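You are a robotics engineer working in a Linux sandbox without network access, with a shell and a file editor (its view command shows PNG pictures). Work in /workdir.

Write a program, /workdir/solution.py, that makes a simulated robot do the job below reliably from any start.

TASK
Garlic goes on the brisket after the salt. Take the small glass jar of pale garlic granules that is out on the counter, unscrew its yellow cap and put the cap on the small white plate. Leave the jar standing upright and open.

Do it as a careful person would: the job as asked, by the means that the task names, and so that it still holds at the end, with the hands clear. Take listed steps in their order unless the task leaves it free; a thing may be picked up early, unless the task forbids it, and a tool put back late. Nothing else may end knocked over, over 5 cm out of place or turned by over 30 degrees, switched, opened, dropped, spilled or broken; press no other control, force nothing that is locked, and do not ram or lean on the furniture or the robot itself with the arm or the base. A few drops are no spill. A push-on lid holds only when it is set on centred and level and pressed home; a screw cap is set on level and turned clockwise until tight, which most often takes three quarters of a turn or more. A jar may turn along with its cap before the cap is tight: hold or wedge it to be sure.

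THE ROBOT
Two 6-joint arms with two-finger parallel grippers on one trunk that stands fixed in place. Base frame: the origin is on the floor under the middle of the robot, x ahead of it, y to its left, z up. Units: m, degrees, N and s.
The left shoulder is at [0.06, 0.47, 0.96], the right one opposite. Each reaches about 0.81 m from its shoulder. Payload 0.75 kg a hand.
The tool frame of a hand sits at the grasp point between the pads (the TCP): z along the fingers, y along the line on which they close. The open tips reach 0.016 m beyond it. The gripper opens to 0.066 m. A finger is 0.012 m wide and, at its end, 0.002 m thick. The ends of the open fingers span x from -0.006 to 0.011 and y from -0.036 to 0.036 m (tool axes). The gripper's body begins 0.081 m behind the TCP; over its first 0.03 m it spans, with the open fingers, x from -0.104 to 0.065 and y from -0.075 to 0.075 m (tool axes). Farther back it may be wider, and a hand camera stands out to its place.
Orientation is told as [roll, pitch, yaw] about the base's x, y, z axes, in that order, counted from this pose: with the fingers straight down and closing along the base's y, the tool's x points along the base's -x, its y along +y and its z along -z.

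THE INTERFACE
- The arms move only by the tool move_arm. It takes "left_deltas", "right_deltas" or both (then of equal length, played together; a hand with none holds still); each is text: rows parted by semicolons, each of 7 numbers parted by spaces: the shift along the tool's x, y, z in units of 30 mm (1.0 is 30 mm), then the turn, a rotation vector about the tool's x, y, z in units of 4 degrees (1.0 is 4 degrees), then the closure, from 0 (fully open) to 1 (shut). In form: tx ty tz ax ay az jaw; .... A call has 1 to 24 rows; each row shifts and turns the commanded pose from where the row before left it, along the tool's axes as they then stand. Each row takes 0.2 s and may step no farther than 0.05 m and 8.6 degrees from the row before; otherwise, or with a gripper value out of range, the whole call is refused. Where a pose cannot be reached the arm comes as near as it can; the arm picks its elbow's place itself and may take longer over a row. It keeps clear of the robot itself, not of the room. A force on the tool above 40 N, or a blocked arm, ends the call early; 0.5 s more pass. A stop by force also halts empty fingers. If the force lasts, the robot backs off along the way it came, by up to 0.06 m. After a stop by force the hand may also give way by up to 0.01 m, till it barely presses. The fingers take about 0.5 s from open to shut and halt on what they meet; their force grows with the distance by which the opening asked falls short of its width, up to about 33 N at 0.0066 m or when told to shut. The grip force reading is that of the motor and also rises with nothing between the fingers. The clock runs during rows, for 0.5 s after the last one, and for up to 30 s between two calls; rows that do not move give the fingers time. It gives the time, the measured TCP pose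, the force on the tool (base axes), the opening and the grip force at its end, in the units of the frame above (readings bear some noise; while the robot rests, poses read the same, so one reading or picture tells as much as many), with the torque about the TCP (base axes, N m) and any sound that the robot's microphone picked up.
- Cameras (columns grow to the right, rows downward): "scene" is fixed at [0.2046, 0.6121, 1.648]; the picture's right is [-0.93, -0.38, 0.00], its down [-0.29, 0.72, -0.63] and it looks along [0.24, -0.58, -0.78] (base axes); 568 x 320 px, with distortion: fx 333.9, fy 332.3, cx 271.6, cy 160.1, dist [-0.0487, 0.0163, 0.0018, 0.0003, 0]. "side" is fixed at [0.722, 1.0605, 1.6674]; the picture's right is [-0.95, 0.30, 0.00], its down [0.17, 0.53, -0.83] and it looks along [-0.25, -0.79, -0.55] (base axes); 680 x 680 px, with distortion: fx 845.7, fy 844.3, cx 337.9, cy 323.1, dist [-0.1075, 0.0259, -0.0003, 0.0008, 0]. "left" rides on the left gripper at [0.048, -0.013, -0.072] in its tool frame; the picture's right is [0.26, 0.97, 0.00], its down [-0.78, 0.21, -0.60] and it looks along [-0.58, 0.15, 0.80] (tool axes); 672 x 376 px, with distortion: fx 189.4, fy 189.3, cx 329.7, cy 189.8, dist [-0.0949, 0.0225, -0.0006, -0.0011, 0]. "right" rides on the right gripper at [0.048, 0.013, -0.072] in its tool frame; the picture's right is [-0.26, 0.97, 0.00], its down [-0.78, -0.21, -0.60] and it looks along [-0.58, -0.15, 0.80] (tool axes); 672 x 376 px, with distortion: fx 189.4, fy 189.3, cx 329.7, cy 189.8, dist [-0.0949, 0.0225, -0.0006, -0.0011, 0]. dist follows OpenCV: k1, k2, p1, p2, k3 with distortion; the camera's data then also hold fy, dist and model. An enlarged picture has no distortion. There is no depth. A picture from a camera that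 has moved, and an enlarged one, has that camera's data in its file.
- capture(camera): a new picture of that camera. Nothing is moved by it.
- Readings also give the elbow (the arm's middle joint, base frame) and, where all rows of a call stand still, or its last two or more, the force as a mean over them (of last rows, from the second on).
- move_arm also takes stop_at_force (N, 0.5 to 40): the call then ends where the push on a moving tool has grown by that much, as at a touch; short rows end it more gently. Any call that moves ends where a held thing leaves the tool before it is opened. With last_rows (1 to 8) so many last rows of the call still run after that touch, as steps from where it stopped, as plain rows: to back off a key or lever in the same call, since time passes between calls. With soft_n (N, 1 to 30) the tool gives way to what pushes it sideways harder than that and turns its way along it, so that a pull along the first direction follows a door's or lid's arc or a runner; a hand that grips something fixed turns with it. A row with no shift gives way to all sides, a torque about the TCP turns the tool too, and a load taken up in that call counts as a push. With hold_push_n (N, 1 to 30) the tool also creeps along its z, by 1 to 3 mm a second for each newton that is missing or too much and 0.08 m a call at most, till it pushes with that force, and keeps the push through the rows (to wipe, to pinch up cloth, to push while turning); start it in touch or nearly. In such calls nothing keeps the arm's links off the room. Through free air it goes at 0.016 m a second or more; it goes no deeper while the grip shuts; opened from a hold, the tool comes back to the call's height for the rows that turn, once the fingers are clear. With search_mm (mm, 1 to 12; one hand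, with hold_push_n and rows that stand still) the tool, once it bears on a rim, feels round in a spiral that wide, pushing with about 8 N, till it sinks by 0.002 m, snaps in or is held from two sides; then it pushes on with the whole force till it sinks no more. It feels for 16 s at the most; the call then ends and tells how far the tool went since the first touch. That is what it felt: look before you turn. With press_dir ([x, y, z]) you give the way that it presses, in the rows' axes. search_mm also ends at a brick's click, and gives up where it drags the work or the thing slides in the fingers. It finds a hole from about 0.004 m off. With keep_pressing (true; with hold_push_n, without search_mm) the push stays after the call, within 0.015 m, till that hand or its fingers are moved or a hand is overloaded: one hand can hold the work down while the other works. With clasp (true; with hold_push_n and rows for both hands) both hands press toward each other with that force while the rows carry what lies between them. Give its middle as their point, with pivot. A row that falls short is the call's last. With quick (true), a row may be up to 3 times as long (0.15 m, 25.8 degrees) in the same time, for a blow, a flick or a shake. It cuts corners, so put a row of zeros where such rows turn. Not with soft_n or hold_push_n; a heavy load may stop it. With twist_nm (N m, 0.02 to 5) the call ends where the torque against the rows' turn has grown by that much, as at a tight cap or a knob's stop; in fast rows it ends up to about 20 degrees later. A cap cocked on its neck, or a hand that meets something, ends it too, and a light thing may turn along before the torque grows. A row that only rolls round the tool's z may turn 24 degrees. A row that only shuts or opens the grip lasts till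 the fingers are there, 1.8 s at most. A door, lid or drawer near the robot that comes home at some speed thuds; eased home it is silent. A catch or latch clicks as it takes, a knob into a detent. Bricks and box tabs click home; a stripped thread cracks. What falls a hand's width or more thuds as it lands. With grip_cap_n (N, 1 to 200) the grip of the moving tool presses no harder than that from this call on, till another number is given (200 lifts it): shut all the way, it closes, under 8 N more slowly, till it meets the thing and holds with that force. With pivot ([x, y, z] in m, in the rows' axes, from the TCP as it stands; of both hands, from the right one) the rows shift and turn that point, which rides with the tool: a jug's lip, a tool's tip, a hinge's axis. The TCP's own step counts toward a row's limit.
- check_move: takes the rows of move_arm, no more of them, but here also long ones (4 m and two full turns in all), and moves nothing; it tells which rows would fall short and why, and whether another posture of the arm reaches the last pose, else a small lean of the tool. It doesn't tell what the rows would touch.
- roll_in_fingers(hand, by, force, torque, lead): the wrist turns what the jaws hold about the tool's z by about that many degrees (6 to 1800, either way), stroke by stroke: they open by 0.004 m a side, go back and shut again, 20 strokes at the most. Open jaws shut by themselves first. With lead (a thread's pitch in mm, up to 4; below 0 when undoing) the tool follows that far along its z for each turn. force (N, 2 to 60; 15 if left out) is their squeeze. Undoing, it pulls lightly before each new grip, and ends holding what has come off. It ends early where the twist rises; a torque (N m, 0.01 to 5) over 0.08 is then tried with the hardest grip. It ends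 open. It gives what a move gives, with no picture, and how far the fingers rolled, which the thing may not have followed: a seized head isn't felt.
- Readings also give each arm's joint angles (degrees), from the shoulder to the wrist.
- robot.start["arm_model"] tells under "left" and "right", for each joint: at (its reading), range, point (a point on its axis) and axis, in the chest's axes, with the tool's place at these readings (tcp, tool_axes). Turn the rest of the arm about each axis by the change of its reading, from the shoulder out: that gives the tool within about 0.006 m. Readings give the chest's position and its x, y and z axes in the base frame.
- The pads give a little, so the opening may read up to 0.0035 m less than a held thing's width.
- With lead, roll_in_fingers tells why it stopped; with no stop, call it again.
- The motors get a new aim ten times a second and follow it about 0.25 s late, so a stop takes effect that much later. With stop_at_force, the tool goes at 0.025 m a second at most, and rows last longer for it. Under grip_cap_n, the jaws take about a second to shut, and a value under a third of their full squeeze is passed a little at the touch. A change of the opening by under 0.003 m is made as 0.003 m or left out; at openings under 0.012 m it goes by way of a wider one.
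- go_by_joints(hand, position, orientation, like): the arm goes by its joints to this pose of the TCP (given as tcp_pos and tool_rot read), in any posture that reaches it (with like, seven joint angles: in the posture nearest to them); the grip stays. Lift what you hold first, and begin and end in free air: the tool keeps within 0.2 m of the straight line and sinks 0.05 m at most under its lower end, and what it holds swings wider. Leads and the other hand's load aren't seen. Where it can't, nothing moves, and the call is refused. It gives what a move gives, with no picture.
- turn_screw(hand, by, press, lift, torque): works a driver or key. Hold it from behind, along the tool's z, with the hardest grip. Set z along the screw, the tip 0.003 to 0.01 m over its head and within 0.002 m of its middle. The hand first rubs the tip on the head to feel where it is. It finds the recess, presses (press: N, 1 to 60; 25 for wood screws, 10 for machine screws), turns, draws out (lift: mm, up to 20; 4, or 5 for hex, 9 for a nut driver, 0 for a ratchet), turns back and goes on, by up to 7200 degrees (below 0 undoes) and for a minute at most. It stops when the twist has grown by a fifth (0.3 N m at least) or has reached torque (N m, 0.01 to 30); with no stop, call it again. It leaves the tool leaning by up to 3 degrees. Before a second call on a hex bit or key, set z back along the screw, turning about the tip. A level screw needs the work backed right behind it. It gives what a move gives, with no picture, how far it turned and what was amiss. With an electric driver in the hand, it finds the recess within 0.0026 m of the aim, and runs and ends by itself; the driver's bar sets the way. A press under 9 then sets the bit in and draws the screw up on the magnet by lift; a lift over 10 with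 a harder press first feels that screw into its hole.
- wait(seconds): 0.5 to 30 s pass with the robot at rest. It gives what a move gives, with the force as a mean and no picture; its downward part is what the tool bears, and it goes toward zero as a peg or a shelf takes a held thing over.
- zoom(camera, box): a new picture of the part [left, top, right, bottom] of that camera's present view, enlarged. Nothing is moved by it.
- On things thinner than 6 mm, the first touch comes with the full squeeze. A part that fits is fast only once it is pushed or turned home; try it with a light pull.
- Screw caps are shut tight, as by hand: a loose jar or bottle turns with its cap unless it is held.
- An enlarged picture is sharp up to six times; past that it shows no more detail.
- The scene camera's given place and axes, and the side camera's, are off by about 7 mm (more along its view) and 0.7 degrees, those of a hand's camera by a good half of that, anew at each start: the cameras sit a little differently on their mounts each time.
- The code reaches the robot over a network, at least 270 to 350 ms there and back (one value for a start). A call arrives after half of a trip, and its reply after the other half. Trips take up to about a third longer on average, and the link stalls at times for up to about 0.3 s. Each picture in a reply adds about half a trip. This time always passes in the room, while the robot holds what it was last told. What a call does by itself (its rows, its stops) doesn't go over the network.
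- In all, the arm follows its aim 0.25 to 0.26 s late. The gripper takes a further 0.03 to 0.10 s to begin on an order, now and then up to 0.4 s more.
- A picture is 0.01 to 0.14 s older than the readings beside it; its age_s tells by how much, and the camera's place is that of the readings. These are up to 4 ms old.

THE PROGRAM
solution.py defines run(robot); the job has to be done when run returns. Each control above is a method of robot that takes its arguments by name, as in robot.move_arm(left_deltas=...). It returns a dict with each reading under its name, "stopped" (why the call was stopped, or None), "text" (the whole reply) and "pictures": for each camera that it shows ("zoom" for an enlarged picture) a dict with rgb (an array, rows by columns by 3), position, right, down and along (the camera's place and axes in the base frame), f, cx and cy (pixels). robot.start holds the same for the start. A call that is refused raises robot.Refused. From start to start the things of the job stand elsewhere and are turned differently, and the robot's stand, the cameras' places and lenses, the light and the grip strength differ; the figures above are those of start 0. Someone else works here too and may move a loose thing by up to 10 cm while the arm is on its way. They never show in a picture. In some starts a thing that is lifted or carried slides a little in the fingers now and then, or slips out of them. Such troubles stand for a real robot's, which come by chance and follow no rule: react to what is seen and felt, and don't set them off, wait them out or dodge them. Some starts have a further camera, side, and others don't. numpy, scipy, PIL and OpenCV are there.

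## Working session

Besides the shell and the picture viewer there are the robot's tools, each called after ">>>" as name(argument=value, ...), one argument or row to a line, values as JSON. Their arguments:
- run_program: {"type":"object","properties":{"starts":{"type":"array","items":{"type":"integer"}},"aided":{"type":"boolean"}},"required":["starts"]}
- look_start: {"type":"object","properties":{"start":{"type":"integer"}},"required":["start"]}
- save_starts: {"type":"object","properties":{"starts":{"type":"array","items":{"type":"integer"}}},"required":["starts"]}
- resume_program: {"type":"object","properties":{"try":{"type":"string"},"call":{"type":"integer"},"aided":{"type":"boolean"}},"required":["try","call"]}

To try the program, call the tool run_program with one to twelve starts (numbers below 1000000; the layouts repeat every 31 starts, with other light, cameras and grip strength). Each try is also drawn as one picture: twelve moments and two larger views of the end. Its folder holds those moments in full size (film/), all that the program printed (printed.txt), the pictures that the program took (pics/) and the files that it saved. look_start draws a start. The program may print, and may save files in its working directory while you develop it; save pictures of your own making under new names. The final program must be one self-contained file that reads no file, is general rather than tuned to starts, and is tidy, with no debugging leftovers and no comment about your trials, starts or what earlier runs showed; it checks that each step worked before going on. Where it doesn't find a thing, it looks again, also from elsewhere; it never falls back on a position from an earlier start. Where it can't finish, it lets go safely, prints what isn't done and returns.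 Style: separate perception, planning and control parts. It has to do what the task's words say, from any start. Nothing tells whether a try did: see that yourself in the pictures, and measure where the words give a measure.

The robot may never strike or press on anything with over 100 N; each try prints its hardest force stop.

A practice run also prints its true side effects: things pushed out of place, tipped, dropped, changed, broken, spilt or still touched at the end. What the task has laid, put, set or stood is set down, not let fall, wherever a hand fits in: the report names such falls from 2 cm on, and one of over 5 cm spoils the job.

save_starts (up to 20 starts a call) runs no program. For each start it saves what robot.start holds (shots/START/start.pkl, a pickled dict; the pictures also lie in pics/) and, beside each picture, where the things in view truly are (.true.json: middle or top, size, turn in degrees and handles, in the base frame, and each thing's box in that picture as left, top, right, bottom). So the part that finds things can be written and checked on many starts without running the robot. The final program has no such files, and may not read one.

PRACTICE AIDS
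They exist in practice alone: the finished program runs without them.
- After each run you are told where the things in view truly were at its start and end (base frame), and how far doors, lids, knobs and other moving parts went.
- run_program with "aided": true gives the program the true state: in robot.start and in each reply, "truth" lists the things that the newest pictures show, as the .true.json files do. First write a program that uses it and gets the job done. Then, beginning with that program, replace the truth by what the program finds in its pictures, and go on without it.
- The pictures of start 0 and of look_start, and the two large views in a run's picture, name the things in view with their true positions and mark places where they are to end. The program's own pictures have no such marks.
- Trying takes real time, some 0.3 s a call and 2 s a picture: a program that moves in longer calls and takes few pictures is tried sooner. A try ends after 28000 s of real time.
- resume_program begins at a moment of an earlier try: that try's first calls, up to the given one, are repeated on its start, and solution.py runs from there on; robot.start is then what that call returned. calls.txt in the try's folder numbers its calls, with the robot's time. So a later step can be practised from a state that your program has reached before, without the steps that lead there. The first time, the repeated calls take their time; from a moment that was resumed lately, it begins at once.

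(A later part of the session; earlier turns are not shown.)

```bash
cd /workdir && ls && wc -l src/* && cat dev/build.sh && cat src/10_head.py src/20_perception.py
```

```text
__pycache__
dev
pics
runs
shots
solution.py
src
src_v1
src_v2
start0
summ.py
   54 src/10_head.py
  440 src/20_perception.py
  281 src/30_planning.py
  171 src/40_control.py
  354 src/50_job.py
 1300 total
#!/bin/bash
# build.sh [experiment file] : dev build of solution.py
cd /workdir; cat src/10_head.py src/20_perception.py src/30_planning.py src/40_control.py ${1:-src/50_job.py} dev/spy.py > solution.py; python -m py_compile solution.py
"""Open the jar of garlic granules and put its cap on the small white plate.

The right hand takes the jar from the side and holds it down on the counter where the
left hand can get above it. The left hand unscrews the cap stroke by stroke and sets
it on the plate, and the right hand stands the jar up again. The arms' readings are off
by some degrees, so every grip is guided by the gripping hand's own camera.
"""
from collections import namedtuple

import cv2
import numpy as np
from scipy.optimize import least_squares
from scipy.spatial.transform import Rotation

# Lengths are in metres and angles in degrees.
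UP = np.array([0.0, 0.0, 1.0])
COUNTER_Z = 0.91
WORK_AREA = ((0.24, 0.74), (-0.46, 0.54))   # the stretch of counter before the robot (x, y)
JAR_RADIUS = 0.0215
CAP_HEIGHT = 0.094                          # of the cap's middle over the jar's foot
CAP_RADIUS = 0.0195
CAP_HALF = 0.009
PLATE_RADIUS = 0.099
PLATE_RIM = 0.02
PLATE_FLOOR = 0.006


def unit(vector):
    return vector / np.linalg.norm(vector, axis=-1, keepdims=True)


def turn(axis, degrees):
    return Rotation.from_rotvec(unit(np.asarray(axis, float)) * np.radians(degrees)).as_matrix()


def angle_between(a, b):
    return np.degrees(np.arccos(np.clip(unit(a) @ unit(b), -1.0, 1.0)))


def heading(degrees):
    return np.array([np.cos(np.radians(degrees)), np.sin(np.radians(degrees)), 0.0])


def across(vector, axis):
    """The part of a vector that is square to a unit axis."""
    return vector - np.multiply.outer(vector @ axis, axis)


Pose = namedtuple("Pose", "place axes")     # axes: the tool's x, y and z as columns
Cap = namedtuple("Cap", "centre axis")      # axis: unit vector out of the cap's top
Patch = namedtuple("Patch", "middle area hull")
Layout = namedtuple("Layout", "plate edge trust")


# ------------------------------------------------------------------------------------
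# Perception
# ------------------------------------------------------------------------------------

class View:
    """A picture and its camera, in the base frame; shift corrects the camera's place."""

    def __init__(self, camera, picture, shift=0.0):
        self.camera = camera
        self.rgb = np.asarray(picture["rgb"], np.float32)
        self.origin = np.array(picture["position"], float) + shift
        self.axes = np.array([picture["right"], picture["down"], picture["along"]], float)
        self.focal = np.array([picture["f"], picture.get("fy", picture["f"])], float)
        self.middle = np.array([picture["cx"], picture["cy"]], float)
        self.lens = np.array(picture.get("dist", np.zeros(5)), float)
        self.size = np.array(self.rgb.shape[1::-1])

    def _distort(self, flat):
        k1, k2, p1, p2, k3 = self.lens
        x, y = flat[..., 0], flat[..., 1]
        r2 = x * x + y * y
        gain = 1 + r2 * (k1 + r2 * (k2 + r2 * k3))
        return np.stack([x * gain + 2 * p1 * x * y + p2 * (r2 + 2 * x * x),
                         y * gain + 2 * p2 * x * y + p1 * (r2 + 2 * y * y)], -1)

    def project(self, points):
        local = (points - self.origin) @ self.axes.T
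        flat = np.clip(local[..., :2] / np.maximum(local[..., 2:], 1e-6), -5, 5)
        return self._distort(flat) * self.focal + self.middle

    def ray(self, pixel):
        seen = (np.asarray(pixel, float) - self.middle) / self.focal
        flat = seen.copy()
        for _ in range(20):
            flat += seen - self._distort(flat)
        return unit(np.append(flat, 1.0) @ self.axes)

    def shows(self, pixels):
        return np.all((pixels > 1) & (pixels < self.size - 2), axis=-1)

    def normals(self, points, tangents):
        """Pixels of points on edges, and the edges' normals in the picture."""
        pixels = self.project(points)
        along = unit(self.project(points + 1e-4 * tangents) - pixels + 1e-12)
        return pixels, np.stack([-along[..., 1], along[..., 0]], -1)

    def from_above(self, height, step):
        """The work area as a map (rows along y), taking all that shows to lie at a height."""
        xs, ys = (np.arange(low, high, step) for low, high in WORK_AREA)
        pixels = self.project(np.stack(np.broadcast_arrays(xs, ys[:, None], height), -1))
        return sample(self.rgb, pixels), self.shows(pixels), xs, ys


def sample(image, pixels):
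    pixels = pixels.astype(np.float32)
    return cv2.remap(image, pixels[..., 0], pixels[..., 1], cv2.INTER_LINEAR,
                     borderMode=cv2.BORDER_REPLICATE)


def gradient(image, blur):
    smooth = cv2.GaussianBlur(image, (0, 0), blur)
    return np.stack([cv2.Sobel(smooth, -1, 1, 0), cv2.Sobel(smooth, -1, 0, 1)], -1) / 8


def log_brightness(rgb):
    return np.log(rgb.mean(-1) + 12)


def slope_across(slopes, pixels, normals):
    return (sample(slopes, pixels) * normals).sum(-1)


def grid(*ranges):
    return np.stack(np.meshgrid(*ranges, indexing="ij"), -1).reshape(-1, len(ranges))


# The straight edges of a finger, in mm: tool x, distance outward from its tip, tool z.
FINGER_EDGES = np.array([
    [[9.5, 0.0, 15.7], [-1.1, 0.0, 15.9]],
    [[-1.1, 0.0, 15.9], [-22.9, 6.1, -45.0]],
    [[9.5, 0.0, 15.7], [18.6, 5.1, -35.0]],
    [[9.5, -0.3, 15.7], [17.7, 22.7, -30.0]],
    [[2.6, 1.8, -2.3], [10.5, 5.8, -42.0]],
    [[2.6, 1.8, -2.3], [-14.6, 6.6, -50.0]]]) / 1000
MOUNT_SPREAD = np.array([0.003, 0.003, 0.006])      # right, down and along a camera's view


def camera_mount_error(view, tool, gap, pictures):
    """Where a hand's camera truly sits (tool axes), from how its open fingers show. The view
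    gives the geometry; the pictures show the fingers before different backgrounds."""
    start, end = FINGER_EDGES[:, :1] + [0, gap / 2, 0], FINGER_EDGES[:, 1:] + [0, gap / 2, 0]
    points = (start + (end - start) * np.linspace(0.15, 0.85, 9)[:, None]).reshape(-1, 3)
    tangents = np.repeat(unit(end - start)[:, 0], 9, axis=0)
    points, tangents = (np.vstack([a, a * [1, -1, 1]]) @ tool.axes.T for a in (points, tangents))
    points += tool.place
    _, normals = view.normals(points, tangents)
    best = np.zeros(3)
    for blur, span, step, doubt in ((2.5, 0.008, 0.001, 0.003), (1.0, 0.0018, 0.0003, 0.0)):
        steps = np.arange(-span, span + step / 2, step)
        shifts = best + grid(steps, steps, 2.5 * steps)
        pixels = view.project(points - (shifts @ view.axes)[:, None])
        score = 0.0
        for rgb in pictures:
            strength = np.abs(slope_across(gradient(log_brightness(rgb), blur), pixels, normals))
            score += np.sqrt(np.minimum(strength, 0.04 / blur)).mean(1)
        best = shifts[(score * (1 - doubt * ((shifts / MOUNT_SPREAD) ** 2).sum(1))).argmax()]
    return best @ view.axes @ tool.axes


def yellowness(rgb):
    return np.minimum(rgb[..., 0], rgb[..., 1]) - rgb[..., 2]


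def yellow_patches(view, saturation=0.5):
    """Convex hulls of the patches of the cap's colour. A highlight may cut a cap in two, so
    patches that lie close together are also given as one."""
    red, green, blue = np.moveaxis(cv2.GaussianBlur(view.rgb, (0, 0), 0.7), -1, 0)
    spread = red - blue
    hue = (green - blue) / np.maximum(spread, 1)
    mask = (spread > saturation * red) & (spread > 24) & (hue > 0.62) & (hue < 1.04)
    mask = cv2.morphologyEx(mask.astype(np.uint8), cv2.MORPH_OPEN, np.ones((3, 3), np.uint8))
    contours = cv2.findContours(mask, cv2.RETR_EXTERNAL, cv2.CHAIN_APPROX_SIMPLE)[0]
    hulls = [cv2.convexHull(c) for c in contours if cv2.contourArea(c) > 8]
    grown = np.zeros_like(mask)
    for hull in hulls:
        cv2.fillConvexPoly(grown, hull, 1)
        cv2.polylines(grown, [hull], True, 1, int(2 + 0.5 * np.sqrt(cv2.contourArea(hull))))
    labels = cv2.connectedComponents(grown)[1]
    groups = {}
    for hull in hulls:
        groups.setdefault(labels[hull[0, 0, 1], hull[0, 0, 0]], []).append(hull)
    hulls += [cv2.convexHull(np.vstack(group)) for group in groups.values() if len(group) > 1]
    patches = []
    for hull in hulls:
        moments = cv2.moments(hull)
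        if moments["m00"] > 20:
            patches.append(Patch(np.array([moments["m10"], moments["m01"]]) / moments["m00"],
                                 moments["m00"] + cv2.arcLength(hull, True) / 2, hull))
    return patches


def all_yellow_patches(view):
    """The patches of full colour, then the paler ones: a lamp may wash out a cap's top."""
    for saturation in (0.5, 0.36, 0.25):
        yield yellow_patches(view, saturation)


def cylinder_points(view, cap, radius, heights, arcs):
    """Points and tangents on a cylinder about the cap's axis. An arc counts from the side
    that faces the camera; at -1 and 1 the wall turns out of sight."""
    toward = across(view.origin - cap.centre, cap.axis)
    limit = np.arccos(min(radius / np.linalg.norm(toward), 0.99))
    front = unit(toward)
    side = np.cross(cap.axis, front)
    heights, arcs = (a.reshape(-1, 1) for a in np.broadcast_arrays(heights, arcs))
    angles = np.sign(arcs) * np.interp(np.abs(arcs), [0, 1, 2], [0, limit, np.pi])
    outward = np.cos(angles) * front + np.sin(angles) * side
    return cap.centre + radius * outward + heights * cap.axis, np.cross(cap.axis, outward)


def wall_outline(view, cap, radius, heights):
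    points, _ = cylinder_points(view, cap, radius, heights, np.array([[-1.0], [1.0]]))
    return points, np.repeat([-cap.axis, cap.axis], len(heights), axis=0)


def cap_outline(view, cap):
    """Points and tangents round the yellow that a camera sees of the cap. They run so
    that the normals in the picture point outward."""
    near = np.linspace(-0.85, 0.85, 18)
    far = 2 * np.sign(near) - near
    shows_top = (view.origin - cap.centre) @ cap.axis > CAP_HALF
    top, tangents = cylinder_points(view, cap, CAP_RADIUS - 0.0014, CAP_HALF - 0.0004,
                                    far if shows_top else near)
    parts = [cylinder_points(view, cap, CAP_RADIUS, -CAP_HALF, near),
             (top, tangents if shows_top else -tangents),
             wall_outline(view, cap, CAP_RADIUS - 0.0005, np.linspace(-0.005, 0.006, 5))]
    return tuple(np.vstack(part) for part in zip(*parts))


def body_outline(view, cap):
    return wall_outline(view, cap, JAR_RADIUS, np.linspace(0.008, 0.07, 16) - CAP_HEIGHT)


def cap_area(view, cap):
    pixels = view.project(cap_outline(view, cap)[0]).astype(np.float32)
    return cv2.contourArea(cv2.convexHull(pixels))


def in_work_area(point):
    return all(low < value < high for value, (low, high) in zip(point, WORK_AREA))


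def caps_at_height(view, patches, height):
    """Places of those patches that are as large as a cap at that height, the best first."""
    found = []
    for patch in patches:
        ray = view.ray(patch.middle)
        if ray[2] < -0.2:
            centre = view.origin + ray * (height - view.origin[2]) / ray[2]
            misfit = abs(np.log(patch.area / cap_area(view, Cap(centre, UP))))
            if in_work_area(centre) and misfit < 0.8:
                found.append((misfit, centre))
    return [centre for _, centre in sorted(found, key=lambda entry: entry[0])]


def body_colours(view, cap):
    """Colours on the side of a jar under a cap: five strips, each from foot to shoulder."""
    points, _ = cylinder_points(view, cap, JAR_RADIUS, np.linspace(0.01, 0.07, 12) - CAP_HEIGHT,
                                np.linspace(-0.5, 0.5, 5)[:, None])
    return sample(view.rgb, view.project(points).reshape(5, -1, 2))


def has_pale_body(view, cap):
    """Whether what stands under a cap is light and of little colour, as garlic is."""
    colours = body_colours(view, cap)
    return np.mean((colours.min(-1) > 0.5 * colours.max(-1)) & (colours.max(-1) > 70)) > 0.5


def find_jar(view):
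    """The foot of the closed garlic jar on the counter, or None."""
    for centre in caps_at_height(view, yellow_patches(view), COUNTER_Z + CAP_HEIGHT):
        if has_pale_body(view, Cap(centre, UP)):
            return centre - CAP_HEIGHT * UP
    return None


def find_loose_cap(view, near, within):
    """The point under a cap that lies on the counter or the plate, near a place, or None."""
    for patches in all_yellow_patches(view):
        for centre in caps_at_height(view, patches, COUNTER_Z + CAP_HALF):
            if np.linalg.norm((centre - near)[:2]) < within:
                return centre - CAP_HALF * UP
    return None


def tilted(axis, by):
    """An axis leant by two small angles (radians) in directions square to it."""
    first = unit(np.cross(axis, np.eye(3)[np.abs(axis).argmin()]))
    return unit(axis + by[0] * first + by[1] * np.cross(axis, first))


def nearest_edges(view, slopes, outline, reach, falling):
    """The strongest edge within reach (pixels) across each outline point: its pixel, its
    normal and a weight. If falling, only a fall toward the outside counts."""
    pixels, normals = view.normals(*outline)
    steps = np.arange(-reach, reach + 0.01, 0.25)
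    probes = pixels[:, None] + normals[:, None] * steps[:, None]
    slope = slope_across(slopes, probes, normals[:, None])
    strength = -slope if falling else np.abs(slope)
    peaks = strength.argmax(1)
    found = probes[np.arange(len(probes)), peaks]
    weights = np.clip(strength.max(1) / max(np.median(strength.max(1)), 1e-6), 0, 1)
    return found, normals, weights * view.shows(found) * (peaks > 0) * (peaks < len(steps) - 1)


def refine_cap(view, cap, likely_axis, reach, colour_slopes, body_slopes=None):
    """One round of fitting the outlines to the picture's edges: (cap, share that fits)."""
    outlines = [cap_outline]
    edges = [nearest_edges(view, colour_slopes, cap_outline(view, cap), reach, True)]
    if body_slopes is not None:
        outlines.append(body_outline)
        edges.append(nearest_edges(view, body_slopes, body_outline(view, cap), reach, False))
    found, normals, weights = (np.concatenate(part) for part in zip(*edges))

    def changed(change):
        return Cap(cap.centre + change[:3] / 1000, tilted(cap.axis, np.radians(change[3:])))

    def gaps(trial):
        points = np.vstack([outline(view, trial)[0] for outline in outlines])
        return ((view.project(points) - found) * normals).sum(1)

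    def residuals(change):
        trial = changed(change)
        return np.concatenate([gaps(trial) * weights, np.degrees(trial.axis - likely_axis) / 6])

    best = changed(least_squares(residuals, np.zeros(5), loss="cauchy",
                                 f_scale=max(0.7, reach / 5), max_nfev=8).x)
    fits = (np.abs(gaps(best)) < 1.5) & (weights > 0.25)
    return best, fits[:len(edges[0][0])].mean()


def edge_clarity(view, slopes, outline, parts, shifts=np.zeros((1, 3))):
    """How well all parts of an outline show, from 0 to 1, for each shift of it."""
    _, normals = view.normals(*outline)
    pixels = view.project(outline[0] + shifts[:, None])
    strength = np.sqrt(np.minimum(np.abs(slope_across(slopes, pixels, normals)) / 0.06, 1))
    means = (strength * view.shows(pixels)).reshape(len(shifts), parts, -1).mean(2)
    return means.prod(1) ** (1 / parts)


def lean_of_body(view, cap, body_slopes):
    """The axis through the cap, near the given one, along which both walls of the jar show."""
    def score(by):
        outline = body_outline(view, Cap(cap.centre, tilted(cap.axis, np.radians(by))))
        return edge_clarity(view, body_slopes, outline, 2)[0] * (1 - by @ by / 500)

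    leans = np.arange(-8.0, 8.1, 1.0)
    return tilted(cap.axis, np.radians(max(grid(leans, leans), key=score)))


def jar_stands(view, cap):
    """Whether a pale jar, with its walls and its foot, shows about where it would under a cap."""
    slopes = gradient(log_brightness(view.rgb), 1.2)
    steps = np.arange(-0.012, 0.0121, 0.001)
    shifts = grid(steps, steps, steps[::4]) @ view.axes
    best = (0.0, cap)
    for lean in np.arange(-4.0, 4.1, 2.0):
        trial = Cap(cap.centre, turn(cap.centre - view.origin, lean) @ cap.axis)
        foot = cylinder_points(view, trial, JAR_RADIUS, -CAP_HEIGHT, np.linspace(-0.7, 0.7, 16))
        outline = [np.vstack(part) for part in zip(body_outline(view, trial), foot)]
        clarity = edge_clarity(view, slopes, outline, 3, shifts)
        if clarity.max() > best[0]:
            best = (clarity.max(), Cap(trial.centre + shifts[clarity.argmax()], trial.axis))
    colours = body_colours(view, best[1])
    shades = np.median(log_brightness(colours), axis=0)
    note('      walls %.2f/%.2f' % (best[0], np.ptp(shades)))  #DBG
    return best[0] > 0.68 and np.ptp(shades) < 1.2


def cap_of_patch(view, patch, axis):
    """The cap with that axis which would show as large as a patch, and where it does."""
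    ray, distance = view.ray(patch.middle), 0.12
    for _ in range(4):
        ratio = cap_area(view, Cap(view.origin + ray * distance, axis)) / patch.area
        distance = np.clip(distance * np.sqrt(ratio), 0.04, 2.0)
    return Cap(view.origin + ray * distance, axis)


def search_cap(view, cap, colour):
    """The place near a rough guess where the outline best parts yellow from the rest."""
    points, tangents = cap_outline(view, cap)
    _, normals = view.normals(points, tangents)
    sight = cap.centre - view.origin
    margin = normals * view.focal * 0.0012 / np.linalg.norm(sight)
    aside = np.arange(-0.012, 0.0121, 0.0012)
    shifts = grid(aside, aside, np.arange(-0.25, 0.251, 0.025)) @ np.array([*view.axes[:2], sight])
    pixels = view.project(points + shifts[:, None])
    contrast = sample(colour, pixels - margin) - sample(colour, pixels + margin)
    score = (np.sqrt(np.maximum(contrast, 0)) * view.shows(pixels)).mean(1)
    return Cap(cap.centre + shifts[score.argmax()], cap.axis)


def is_yellow(view, cap):
    """Whether the wall of a cap at that place shows the cap's full colour."""
    points, _ = cylinder_points(view, cap, CAP_RADIUS, np.array([[-0.004], [0.003]]),
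                                np.linspace(-0.7, 0.7, 15))
    colours = sample(view.rgb, view.project(points)[None])[0]
    return np.median(yellowness(colours) / (colours.max(1) + 1)) > 0.25


def measure_cap(view, expected, tolerance):
    """The pose of the cap on its jar from a close picture, or None if none is near the
    expected one."""
    colour = cv2.GaussianBlur(yellowness(view.rgb), (0, 0), 1.0)
    colour_slopes = gradient(yellowness(view.rgb), 1.0)
    best, best_share = None, 0.5
    for patches in all_yellow_patches(view):
        for patch in sorted(patches, key=lambda patch: -patch.area)[:6]:
            cap = cap_of_patch(view, patch, expected.axis)
            if np.linalg.norm(cap.centre - expected.centre) > tolerance + 0.03:
                continue
            cap = search_cap(view, cap, colour)
            for reach in (5, 3):
                cap, share = refine_cap(view, cap, expected.axis, reach, colour_slopes)
            if (share > best_share and np.linalg.norm(cap.centre - expected.centre) < tolerance
                    and is_yellow(view, cap)):
                best, best_share = cap, share
        if best_share > 0.75:
            break
    note('      share %.2f' % best_share)  #DBG
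    if best is not None:
        body_slopes = gradient(log_brightness(view.rgb), 1.2)
        best = Cap(best.centre, lean_of_body(view, Cap(best.centre, expected.axis), body_slopes))
        for reach in (3, 2):
            best, _ = refine_cap(view, best, expected.axis, reach, colour_slopes, body_slopes)
    return best


def find_plate(view):
    """The middle of the plate's foot and the share of its rim that shows, or None."""
    step, height = 0.003, COUNTER_Z + PLATE_RIM
    top, shown, xs, ys = view.from_above(height, step)
    smooth = cv2.GaussianBlur(top, (0, 0), 1.0)
    white = ((smooth.min(-1) > 0.72 * smooth.max(-1)) & (smooth.min(-1) > 95) & shown)
    slopes = gradient(log_brightness(top), 1.3)
    slopes /= np.linalg.norm(slopes, axis=-1, keepdims=True) + 0.03
    slopes *= (cv2.dilate(white.astype(np.uint8), np.ones((5, 5), np.uint8)) * shown)[..., None]
    offsets = np.stack(np.meshgrid(np.arange(-40, 41), np.arange(-40, 41)), -1) * step
    radii = np.linalg.norm(offsets, axis=-1)
    inward = -offsets / np.maximum(radii, step)[..., None]
    best = (0.0, None, None)

    def correlate(image, kernel):
        return cv2.filter2D(image.astype(np.float32), -1, kernel.astype(np.float32),
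                            borderType=cv2.BORDER_CONSTANT)

    disc = radii < 0.085
    filled = correlate(white, disc / disc.sum())
    for radius in PLATE_RADIUS * np.arange(0.91, 1.1, 0.03):
        ring = np.exp(-((radii - radius) / step) ** 2)
        ring /= ring.sum()
        rim = sum(correlate(slopes[..., i], ring * inward[..., i]) for i in (0, 1)) * (filled > 0.2)
        if rim.max() > best[0]:
            best = (rim.max(), np.unravel_index(rim.argmax(), rim.shape), radius)
    share, cell, radius = best
    if share < 0.3:
        return None
    return np.array([xs[cell[1]], ys[cell[0]], COUNTER_Z]), share


def find_counter_edge(view, jar):
    """The x of the counter's front edge: the first long line from the jar toward the robot."""
    top, shown, xs, ys = view.from_above(COUNTER_Z, 0.002)
    change = cv2.Sobel(cv2.GaussianBlur(np.log(top + 12), (0, 0), 1.0), -1, 1, 0) / 8
    rows = np.flatnonzero(np.abs(ys - jar[1] - 0.05) < 0.3)[::3, None]
    columns = np.flatnonzero(xs < jar[0] - JAR_RADIUS - 0.015)
    line = np.zeros(len(columns))
    for slant in np.linspace(-0.03, 0.03, 7):
        slanted = np.maximum(columns + np.rint(slant * (rows - rows.mean())).astype(int), 0)
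        strip = change[rows, slanted] * shown[rows, slanted, None]
        line = np.maximum(line, np.abs(np.median(strip, axis=0)).max(-1))
    edges = columns[line > 0.022]
    return xs[edges[-1]] if len(edges) else None


def read_counter(view, jar, sightings):
    """Plate and counter edge, moved by as much as this camera misplaces a jar whose place is
    known. If the jar is hidden now, the camera's earlier sighting of it serves."""
    found = find_plate(view)
    if found is None:
        return None
    plate, trust = found
    seen = find_jar(view)
    if seen is None:
        seen, trust = sightings.get(view.camera, jar), trust - 0.2
    offset = jar - seen
    edge = find_counter_edge(view, seen)
    if edge is None:
        edge = min(seen[0], plate[0]) - 0.05
    return Layout(plate + offset, edge + max(offset[0], -0.03), trust - 3 * np.linalg.norm(offset))
```

```bash
cd /workdir && cat src/30_planning.py src/40_control.py
```

```text
# ------------------------------------------------------------------------------------
# Planning
# ------------------------------------------------------------------------------------

SHOULDERS = {"left": np.array([0.06, 0.47, 0.96]), "right": np.array([0.06, -0.47, 0.96])}
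HAND_LENGTH = 0.2       # from the wrist to the TCP
EASY_REACH = 0.575      # from the shoulder to the wrist
GRIP_HEIGHT = 0.054     # of the holding hand's TCP over the jar's foot
GRIP_DIP = 15.0         # keeps the camera under that hand off the counter
GRIP_SHORT = 0.003      # how far that TCP stays short of the jar's axis
GRIP_SKEW = 22.0        # between the fingers and the line from the shoulder: a bent wrist
CAP_IN_HAND = np.array([0.003, 0.0, 0.01])
HOVER = 0.028           # drawn back by this, the fingertips are clear above the cap

# The outermost points of the open left hand: fingertips, finger roots, camera and body.
HAND_POINTS = np.vstack([
    grid([0.003], [-0.036, 0.036], [0.016]), grid([-0.023, 0.02], [-0.056, 0.056], [-0.04]),
    grid([0.035, 0.07], [-0.04, 0.015], [-0.06]),
    grid(np.linspace(-0.104, 0.065, 5), np.linspace(-0.075, 0.075, 5), [-0.081])])

Station = namedtuple("Station", "foot axis")
Lookout = namedtuple("Lookout", "place facing lean by_hand")

# Places for the left hand: out of the fixed cameras' way, or overlooking the counter itself.
LOOKOUTS = (Lookout((0.30, 0.42, 1.17), -45, 0, False), Lookout((0.30, 0.60, 1.17), -60, 0, False),
            Lookout((0.35, 0.17, 1.17), -50, 22, True), Lookout((0.35, 0.36, 1.17), -45, 22, True))


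def hand_axes(fingers, back):
    """Tool axes with the fingers along one direction and the hand's back (-x) toward another."""
    z = unit(fingers)
    x = -unit(across(np.asarray(back, float), z))
    return np.column_stack([x, np.cross(z, x), z])


def shifted(pose, by):
    return Pose(pose.place + by, pose.axes)


def drawn_back(pose, by):
    return shifted(pose, -by * pose.axes[:, 2])


def turned(pose, rotation, about):
    return Pose(about + rotation @ (pose.place - about), rotation @ pose.axes)


def cap_in(pose, cap):
    """A cap in a tool's own axes."""
    return Cap(pose.axes.T @ (cap.centre - pose.place), pose.axes.T @ cap.axis)


def cap_at(pose, held):
    """The reverse of cap_in."""
    return Cap(pose.place + pose.axes @ held.centre, pose.axes @ held.axis)


def on_counter(point):
    return across(point, UP) + COUNTER_Z * UP


def foot_of(cap):
    return cap.centre - CAP_HEIGHT * cap.axis


def cap_over(foot, axis=UP):
    return Cap(foot + CAP_HEIGHT * axis, axis)


def stretch(hand, pose):
    return np.linalg.norm(pose.place - HAND_LENGTH * pose.axes[:, 2] - SHOULDERS[hand])


def inward(point, hand="left"):
    """The level direction from a point toward a shoulder."""
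    return unit(across(SHOULDERS[hand] - point, UP))


def approach_for(foot):
    """The level direction in which the right hand's fingers point at a jar."""
    return -inward(foot, "right") @ turn(UP, -GRIP_SKEW).T


def side_grip(cap, approach, back=0.0, up=0.0):
    """The right hand's pose round the jar's body, or short of it and over it."""
    ahead = unit(across(approach, cap.axis))
    dip = np.radians(GRIP_DIP)
    return Pose(foot_of(cap) + (GRIP_HEIGHT + up) * cap.axis - (GRIP_SHORT + back) * ahead,
                hand_axes(np.cos(dip) * ahead - np.sin(dip) * cap.axis, cap.axis))


def top_grip(cap, back, up=0.0):
    """The left hand's pose round the cap, or over it."""
    axes = hand_axes(-cap.axis, back)
    return Pose(cap.centre - axes @ CAP_IN_HAND + up * cap.axis, axes)


def leaning(point, degrees):
    """An axis through a point that leans toward the left shoulder."""
    return turn(np.cross(UP, SHOULDERS["left"] - point), degrees) @ UP


def lean_for_reach(points, length):
    """The least lean that puts the left wrist, that far up from each point, in easy reach."""
    leans = np.arange(0.0, 61.0)
    way = np.atleast_2d(points) - SHOULDERS["left"]
    out = np.linalg.norm(way[:, :2], axis=1)[:, None] - length * np.sin(np.radians(leans))
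    over = way[:, 2:] + length * np.cos(np.radians(leans))
    return leans[np.maximum(np.hypot(out, over), EASY_REACH).argmin(1)]


def distance_to_lines(point, starts, ends):
    """How near some straight stretches come to a point."""
    ways = ends - starts
    shares = ((point - starts) * ways).sum(-1) / np.maximum((ways ** 2).sum(-1), 1e-9)
    return np.linalg.norm(starts + np.clip(shares, 0, 1)[..., None] * ways - point, axis=-1)


def plan_station(jar, plate, edge):
    """Where to hold the jar for opening: on the counter, with jar and hand off the plate both
    there and on the way, in the left hand's reach with little lean, and near where it stands."""
    feet = grid(np.arange(edge + 0.05, 0.56, 0.005), np.arange(-0.35, 0.16, 0.005), [COUNTER_Z])
    leans = lean_for_reach(feet, CAP_HEIGHT + CAP_IN_HAND[2] + HOVER + HAND_LENGTH)
    room = distance_to_lines(plate, feet, feet - HAND_LENGTH * approach_for(feet))
    passing = distance_to_lines(plate, jar, feet)
    costs = (leans + 20 * np.linalg.norm(feet - jar, axis=1)
             + 150 * np.maximum(0.17 - room, 0) + 5000 * np.maximum(0.15 - room, 0)
             + 5000 * np.maximum(min(0.14, np.linalg.norm(jar - plate)) - passing, 0)
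             + 150 * np.maximum(edge + 0.07 - feet[:, 0], 0)
             + 5000 * np.maximum(feet[:, 1] - plate[1], 0))
    best = costs.argmin()
    return Station(feet[best], leaning(feet[best], leans[best]))


def rim_drop(radius, axis):
    """How far the rim of a tilted disc hangs below its middle."""
    return radius * np.linalg.norm(axis[:2])


def ground_under(cap):
    """The point under a jar's foot that is level with its lowest rim."""
    return foot_of(cap) - rim_drop(JAR_RADIUS, cap.axis) * UP


def carrying_pose(held, ground, axis, up):
    """The right hand's pose that holds the jar in it over a point, along an axis."""
    axes = hand_axes(axis, -approach_for(ground)) @ hand_axes(held.axis, [0, 0, -1]).T
    return Pose(ground + (rim_drop(JAR_RADIUS, axis) + up) * UP - axes @ foot_of(held), axes)


def sits_well(held):
    """Whether the jar is where it belongs in the right hand; else the hands could meet."""
    jar = cap_over(np.zeros(3))
    ideal = cap_in(side_grip(jar, heading(0)), jar)
    slide = held.centre - ideal.centre
    return (abs(slide @ ideal.axis) < 0.006 and np.linalg.norm(slide) < 0.012
            and angle_between(held.axis, ideal.axis) < 10)


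def low_grip(ground, swing, up):
    """The left hand's pose for a cap on or over a point, leaning as far as reach asks. At
    no swing the hand's back faces away from the shoulder."""
    lean = lean_for_reach(ground, CAP_HALF + CAP_IN_HAND[2] + HOVER + HAND_LENGTH)[0]
    axis = leaning(ground, lean)
    back = turn(UP, swing) @ -inward(ground)
    return top_grip(Cap(ground + (CAP_HALF + up) * UP, axis), back)


def lookout_pose(lookout):
    fingers = turn(np.cross(heading(lookout.facing), UP), lookout.lean) @ -UP
    return Pose(np.array(lookout.place), hand_axes(fingers, heading(lookout.facing)))


def viewing_pose(ground, swing, up):
    """The left hand's pose from which its camera looks at a point past the fingers."""
    pose = low_grip(ground, swing, up)
    return within_reach("left", shifted(pose, 0.5 * up * across(pose.axes[:, 0], UP)))


def surface_at(point, plate):
    """A point of the counter, raised to the plate's surface where that lies over it."""
    radii = (0.06, PLATE_RADIUS + 0.01, PLATE_RADIUS + 0.02)
    return point + UP * np.interp(np.linalg.norm(point - plate), radii, (PLATE_FLOOR, PLATE_RIM, 0))


def picking_grip(ground, jar):
    """The left hand's pose round a cap that lies at a point, turned and leant so that it is
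    in reach and clear of the jar; None if there is no such pose."""
    for lean, swing in grid((0, 12, 24, 36), (0, 25, -25, 50, -50, 75, -75)):
        toward = turn(UP, swing) @ inward(ground)
        axis = turn(np.cross(UP, toward), lean) @ UP
        pose = top_grip(Cap(ground + (CAP_HALF + 0.003) * UP, axis), -toward)
        room = distance_to_lines(pose.place + HAND_POINTS @ pose.axes.T, jar, jar + 0.08 * UP)
        if room.min() > JAR_RADIUS + 0.015 and stretch("left", drawn_back(pose, HOVER)) < EASY_REACH:
            return pose
    return None


def spot_on(plate):
    """Where the cap goes: the plate's middle, or a little nearer if that is far to reach."""
    way = across(plate - SHOULDERS["left"], UP)
    nearer = np.clip(np.linalg.norm(way) - 0.52, 0.0, 0.02)
    return plate + PLATE_FLOOR * UP - nearer * unit(way)


def within_reach(hand, pose):
    """A pose, drawn level toward the shoulder as far as easy reach asks."""
    step = 0.002 * inward(pose.place, hand)
    for _ in range(150):
        if stretch(hand, pose) > EASY_REACH + 0.002:
            pose = shifted(pose, step)
    return pose


def twist_between(start, goal):
    """The shift and the turn (radians) from one pose to another, in the base frame."""
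    return np.append(goal.place - start.place,
                     Rotation.from_matrix(goal.axes @ start.axes.T).as_rotvec())


def twisted(pose, twist):
    return Pose(pose.place + twist[:3], Rotation.from_rotvec(twist[3:]).as_matrix() @ pose.axes)


def straight_path(start, goal, step, step_degrees=6.0):
    twist = twist_between(start, goal)
    count = 1 + int(max(np.linalg.norm(twist[:3]) / step,
                        np.degrees(np.linalg.norm(twist[3:])) / step_degrees))
    return [twisted(start, twist * index / count) for index in range(1, count + 1)]


def rows_through(start, aims, jaw):
    """Rows of move_arm that lead from a pose through others."""
    rows = []
    for aim in aims:
        for pose in straight_path(start, aim, 0.045, 8.0):
            shift, spin = twist_between(start, pose).reshape(2, 3) @ start.axes
            rows.append([*(shift / 0.03), *(np.degrees(spin) / 4), jaw])
            start = pose
    return rows


class Linkage:
    """An arm's joints (in radians). Each sticks until its motor has wound up against the
    friction, so an aim has to lead a joint by that much in the direction that it is to go."""

    def __init__(self, model, chest):
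        self.zero, self.axes = np.radians(model["at"]), np.array(model["axis"], float)
        self.points = np.array(model["point"]) + chest
        self.tool = Pose(np.array(model["tcp"]) + chest, np.array(model["tool_axes"]).T)

    def state(self, angles):
        """The tool's pose and its Jacobian."""
        rotation, shift, axes, points = np.eye(3), np.zeros(3), [], []
        for axis, point, angle in zip(self.axes, self.points, angles - self.zero):
            axes.append(rotation @ axis)
            points.append(rotation @ point + shift)
            rotation = rotation @ Rotation.from_rotvec(axis * angle).as_matrix()
            shift = points[-1] - rotation @ point
        pose = Pose(rotation @ self.tool.place + shift, rotation @ self.tool.axes)
        return pose, np.hstack([np.cross(axes, pose.place - points), axes]).T

    def wound(self, wind, change, pose):
        """The wind after the joints have turned. The shoulder's friction grows with its load."""
        reach = np.linalg.norm((pose.place - self.points[1])[:2])
        full = np.radians([0.12, 0.15 + 1.6 * reach, 0.0, 0.33, 0.15, 0.25, 0.1])
        return np.clip(wind + 8 * change, -full, full)

    def lead(self, start, path, angles, wind):
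        """The aims that take the tool along a path, and the joints' wind at its end."""
        aims, first_wind = [], wind
        drift = twist_between(start, self.state(angles)[0])
        for pose in path:
            reached, jacobian = self.state(angles)
            miss = twist_between(reached, twisted(pose, drift))
            change = np.linalg.lstsq(jacobian, miss, rcond=0.005)[0]
            angles, wind = angles + change, self.wound(wind, change, pose)
            aims.append(twisted(pose, jacobian @ (wind - first_wind)))
        return aims, wind


# ------------------------------------------------------------------------------------
# Control
# ------------------------------------------------------------------------------------

OPEN, AJAR, SHUT = 0.0, 0.18, 1.0
FEEL_STEP = 0.005
FEEL_PUSH = 0.013       # the joints' friction alone doesn't hold a hand back by this much


class Setback(Exception):
    """A step didn't work; the text tells what was noticed."""


class Rig:
    """The robot and its newest readings."""

    def __init__(self, robot):
        self.robot, self.reply = robot, robot.start

    def ask(self, control, **arguments):
        try:
            return getattr(self.robot, control)(**arguments)
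        except self.robot.Refused as refusal:
            raise Setback(f"{control} was refused: {refusal}") from refusal

    def move_arm(self, **arguments):
        self.reply = self.ask("move_arm", **arguments)
        return self.reply["stopped"]

    def view(self, camera, shift=0.0):
        return View(camera, self.ask("capture", camera=camera)["pictures"][camera], shift)

    def fixed_views(self):
        return [self.view(name) for name in ("scene", "side") if name in self.robot.start["pictures"]]


class Arm:
    """One arm with its gripper and camera."""

    def __init__(self, rig, name):
        self.rig, self.name, self.jaw = rig, name, OPEN
        self.linkage = Linkage(rig.reply["arm_model"][name], np.array(rig.reply["chest position"]))
        self.wind = np.zeros(7)
        self.first_view, self.first_pose = View(name, rig.reply["pictures"][name]), self.pose
        self.finger_pictures = [self.first_view.rgb]
        self.mount_error = np.zeros(3)

    @property
    def pose(self):
        angles = self.rig.reply[self.name + "_tool_rot"]
        return Pose(np.array(self.rig.reply[self.name + "_tcp_pos"], float),
                    Rotation.from_euler("xyz", angles, degrees=True).as_matrix() * [-1, 1, -1])

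    @property
    def angles(self):
        return np.radians(self.rig.reply[self.name + "_joint angles"])

    @property
    def gap(self):
        return self.rig.reply[self.name + "_finger_gap"]

    def holds(self, radius=None):
        """Whether the fingers are shut on something, or on something of that radius."""
        if radius is None:
            return self.jaw == SHUT and self.gap > 0.008
        return self.jaw == SHUT and abs(self.gap - 2 * radius + 0.002) < 0.0035

    def play(self, rows, **options):
        """Runs rows of move_arm; tells why they were stopped, if they were."""
        for first in range(0, len(rows), 24):
            text = "; ".join(" ".join(f"{value:.4f}" for value in row)
                             for row in rows[first:first + 24])
            stopped = self.rig.move_arm(**{self.name + "_deltas": text}, **options)
            if stopped:
                self.wind = np.zeros(7)
                return stopped
        return None

    def move(self, goal, step=0.03):
        """One straight move; tells why it was stopped, if it was."""
        start = self.pose
        path = straight_path(start, goal, step)
        aims, self.wind = self.linkage.lead(start, path, self.angles, self.wind)
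        stopped = self.play(rows_through(start, aims, self.jaw))
        note('MV', self.name, 'way', ((goal.place - start.place) * 1000).round(), 'err', ((self.pose.place - goal.place) * 1000).round(1), rv(self.pose.axes @ goal.axes.T))  #DBG
        return stopped

    def shift(self, by, step=0.03):
        return self.move(shifted(self.pose, by), step)

    def miss(self, goal):
        """How far off a pose the tool is; three degrees count as much as five millimetres."""
        shift, spin = np.linalg.norm(twist_between(self.pose, goal).reshape(2, 3), axis=1)
        return max(shift, 0.1 * spin)

    def settle(self, goal, within, step=0.03):
        """Moves to a pose and makes up for what is left. A hand that is held up on the way
        takes its push back."""
        push = np.zeros(3)
        for attempt in range(4):
            if self.miss(goal) < within:
                return
            stopped = self.move(goal, step)
            push = np.zeros(3) if stopped else push + goal.place - self.pose.place
            if attempt and self.miss(goal) > max(within, 0.012):
                self.shift(-push)
                raise Setback(f"the {self.name} hand was held up")

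    def set_jaw(self, jaw):
        self.jaw = jaw
        self.play([[0, 0, 0, 0, 0, 0, jaw]] * 2)

    def touch_down(self):
        """Lowers what the hand holds, step by step, till the hand no longer follows; then
        takes the push back."""
        push = 0.0
        for _ in range(16):
            height = self.pose.place[2]
            if self.shift(-FEEL_STEP * UP):
                break
            short = FEEL_STEP - (height - self.pose.place[2])
            push = max(push + short, 0.0)
            note('FEEL', self.name, round(self.pose.place[2] * 1000, 1), round(short * 1000, 1), round(push * 1000, 1), self.rig.reply[self.name + '_force'][2])  #DBG
            if push > FEEL_PUSH and short > FEEL_STEP / 2:
                eased = shifted(self.pose, (push - 0.003) * UP)
                self.play(rows_through(self.pose, [eased], self.jaw))
                return
        raise Setback(f"the {self.name} hand felt nothing to rest on")

    def view(self):
        return self.rig.view(self.name, self.pose.axes @ self.mount_error)

    def calibrate(self):
        """Places the camera on the hand anew, with one more picture of the open fingers."""
        self.finger_pictures = self.finger_pictures[-4:] + [self.view().rgb]
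        self.mount_error = camera_mount_error(self.first_view, self.first_pose, self.gap,
                                              self.finger_pictures)
        note('MOUNT', self.name, (self.mount_error * 1000).round(1), self.gap)  #DBG

    def close_view(self, point, radius):
        """An enlarged view of what lies within a radius of a point."""
        local = self.pose.axes.T @ (point - self.pose.place)
        point = self.first_pose.place + self.first_pose.axes @ (local - self.mount_error)
        view = self.first_view
        half = view.focal[0] * radius / np.linalg.norm(point - view.origin)
        half = np.clip(half, 45, view.size.min() / 2 - 1)
        middle = np.clip(view.project(point), half, view.size - half)
        box = [int(value) for value in (*(middle - half), *(middle + half))]
        picture = self.rig.ask("zoom", camera=self.name, box=box)["pictures"]["zoom"]
        return View(self.name, picture, self.pose.axes @ self.mount_error)

    def jar_view(self, cap):
        return self.close_view(cap.centre - 0.03 * cap.axis, 0.08)

    def find_cap(self, expected, tolerance):
        """The cap on its jar as this hand's camera places it, or None."""
        close = self.jar_view(expected)
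        cap = measure_cap(close, expected, tolerance)
        keep('hold' if self.name == 'right' else 'top', close, expected, cap, self.pose)  #DBG
        cap = cap or measure_cap(self.view(), expected, tolerance)
        note('seen', self.name, cap and (((cap.centre - expected.centre) * 1000).round(1), np.degrees(cap.axis[:2]).round(1), (cap_in(self.pose, cap).centre * 1000).round(1)))  #DBG
        return cap

    def follow_cap(self, expected, tolerance):
        """As find_cap, where the step can't go on without it."""
        cap = self.find_cap(expected, tolerance)
        if cap is None:
            raise Setback(f"the {self.name} hand's camera lost the cap")
        return cap
```

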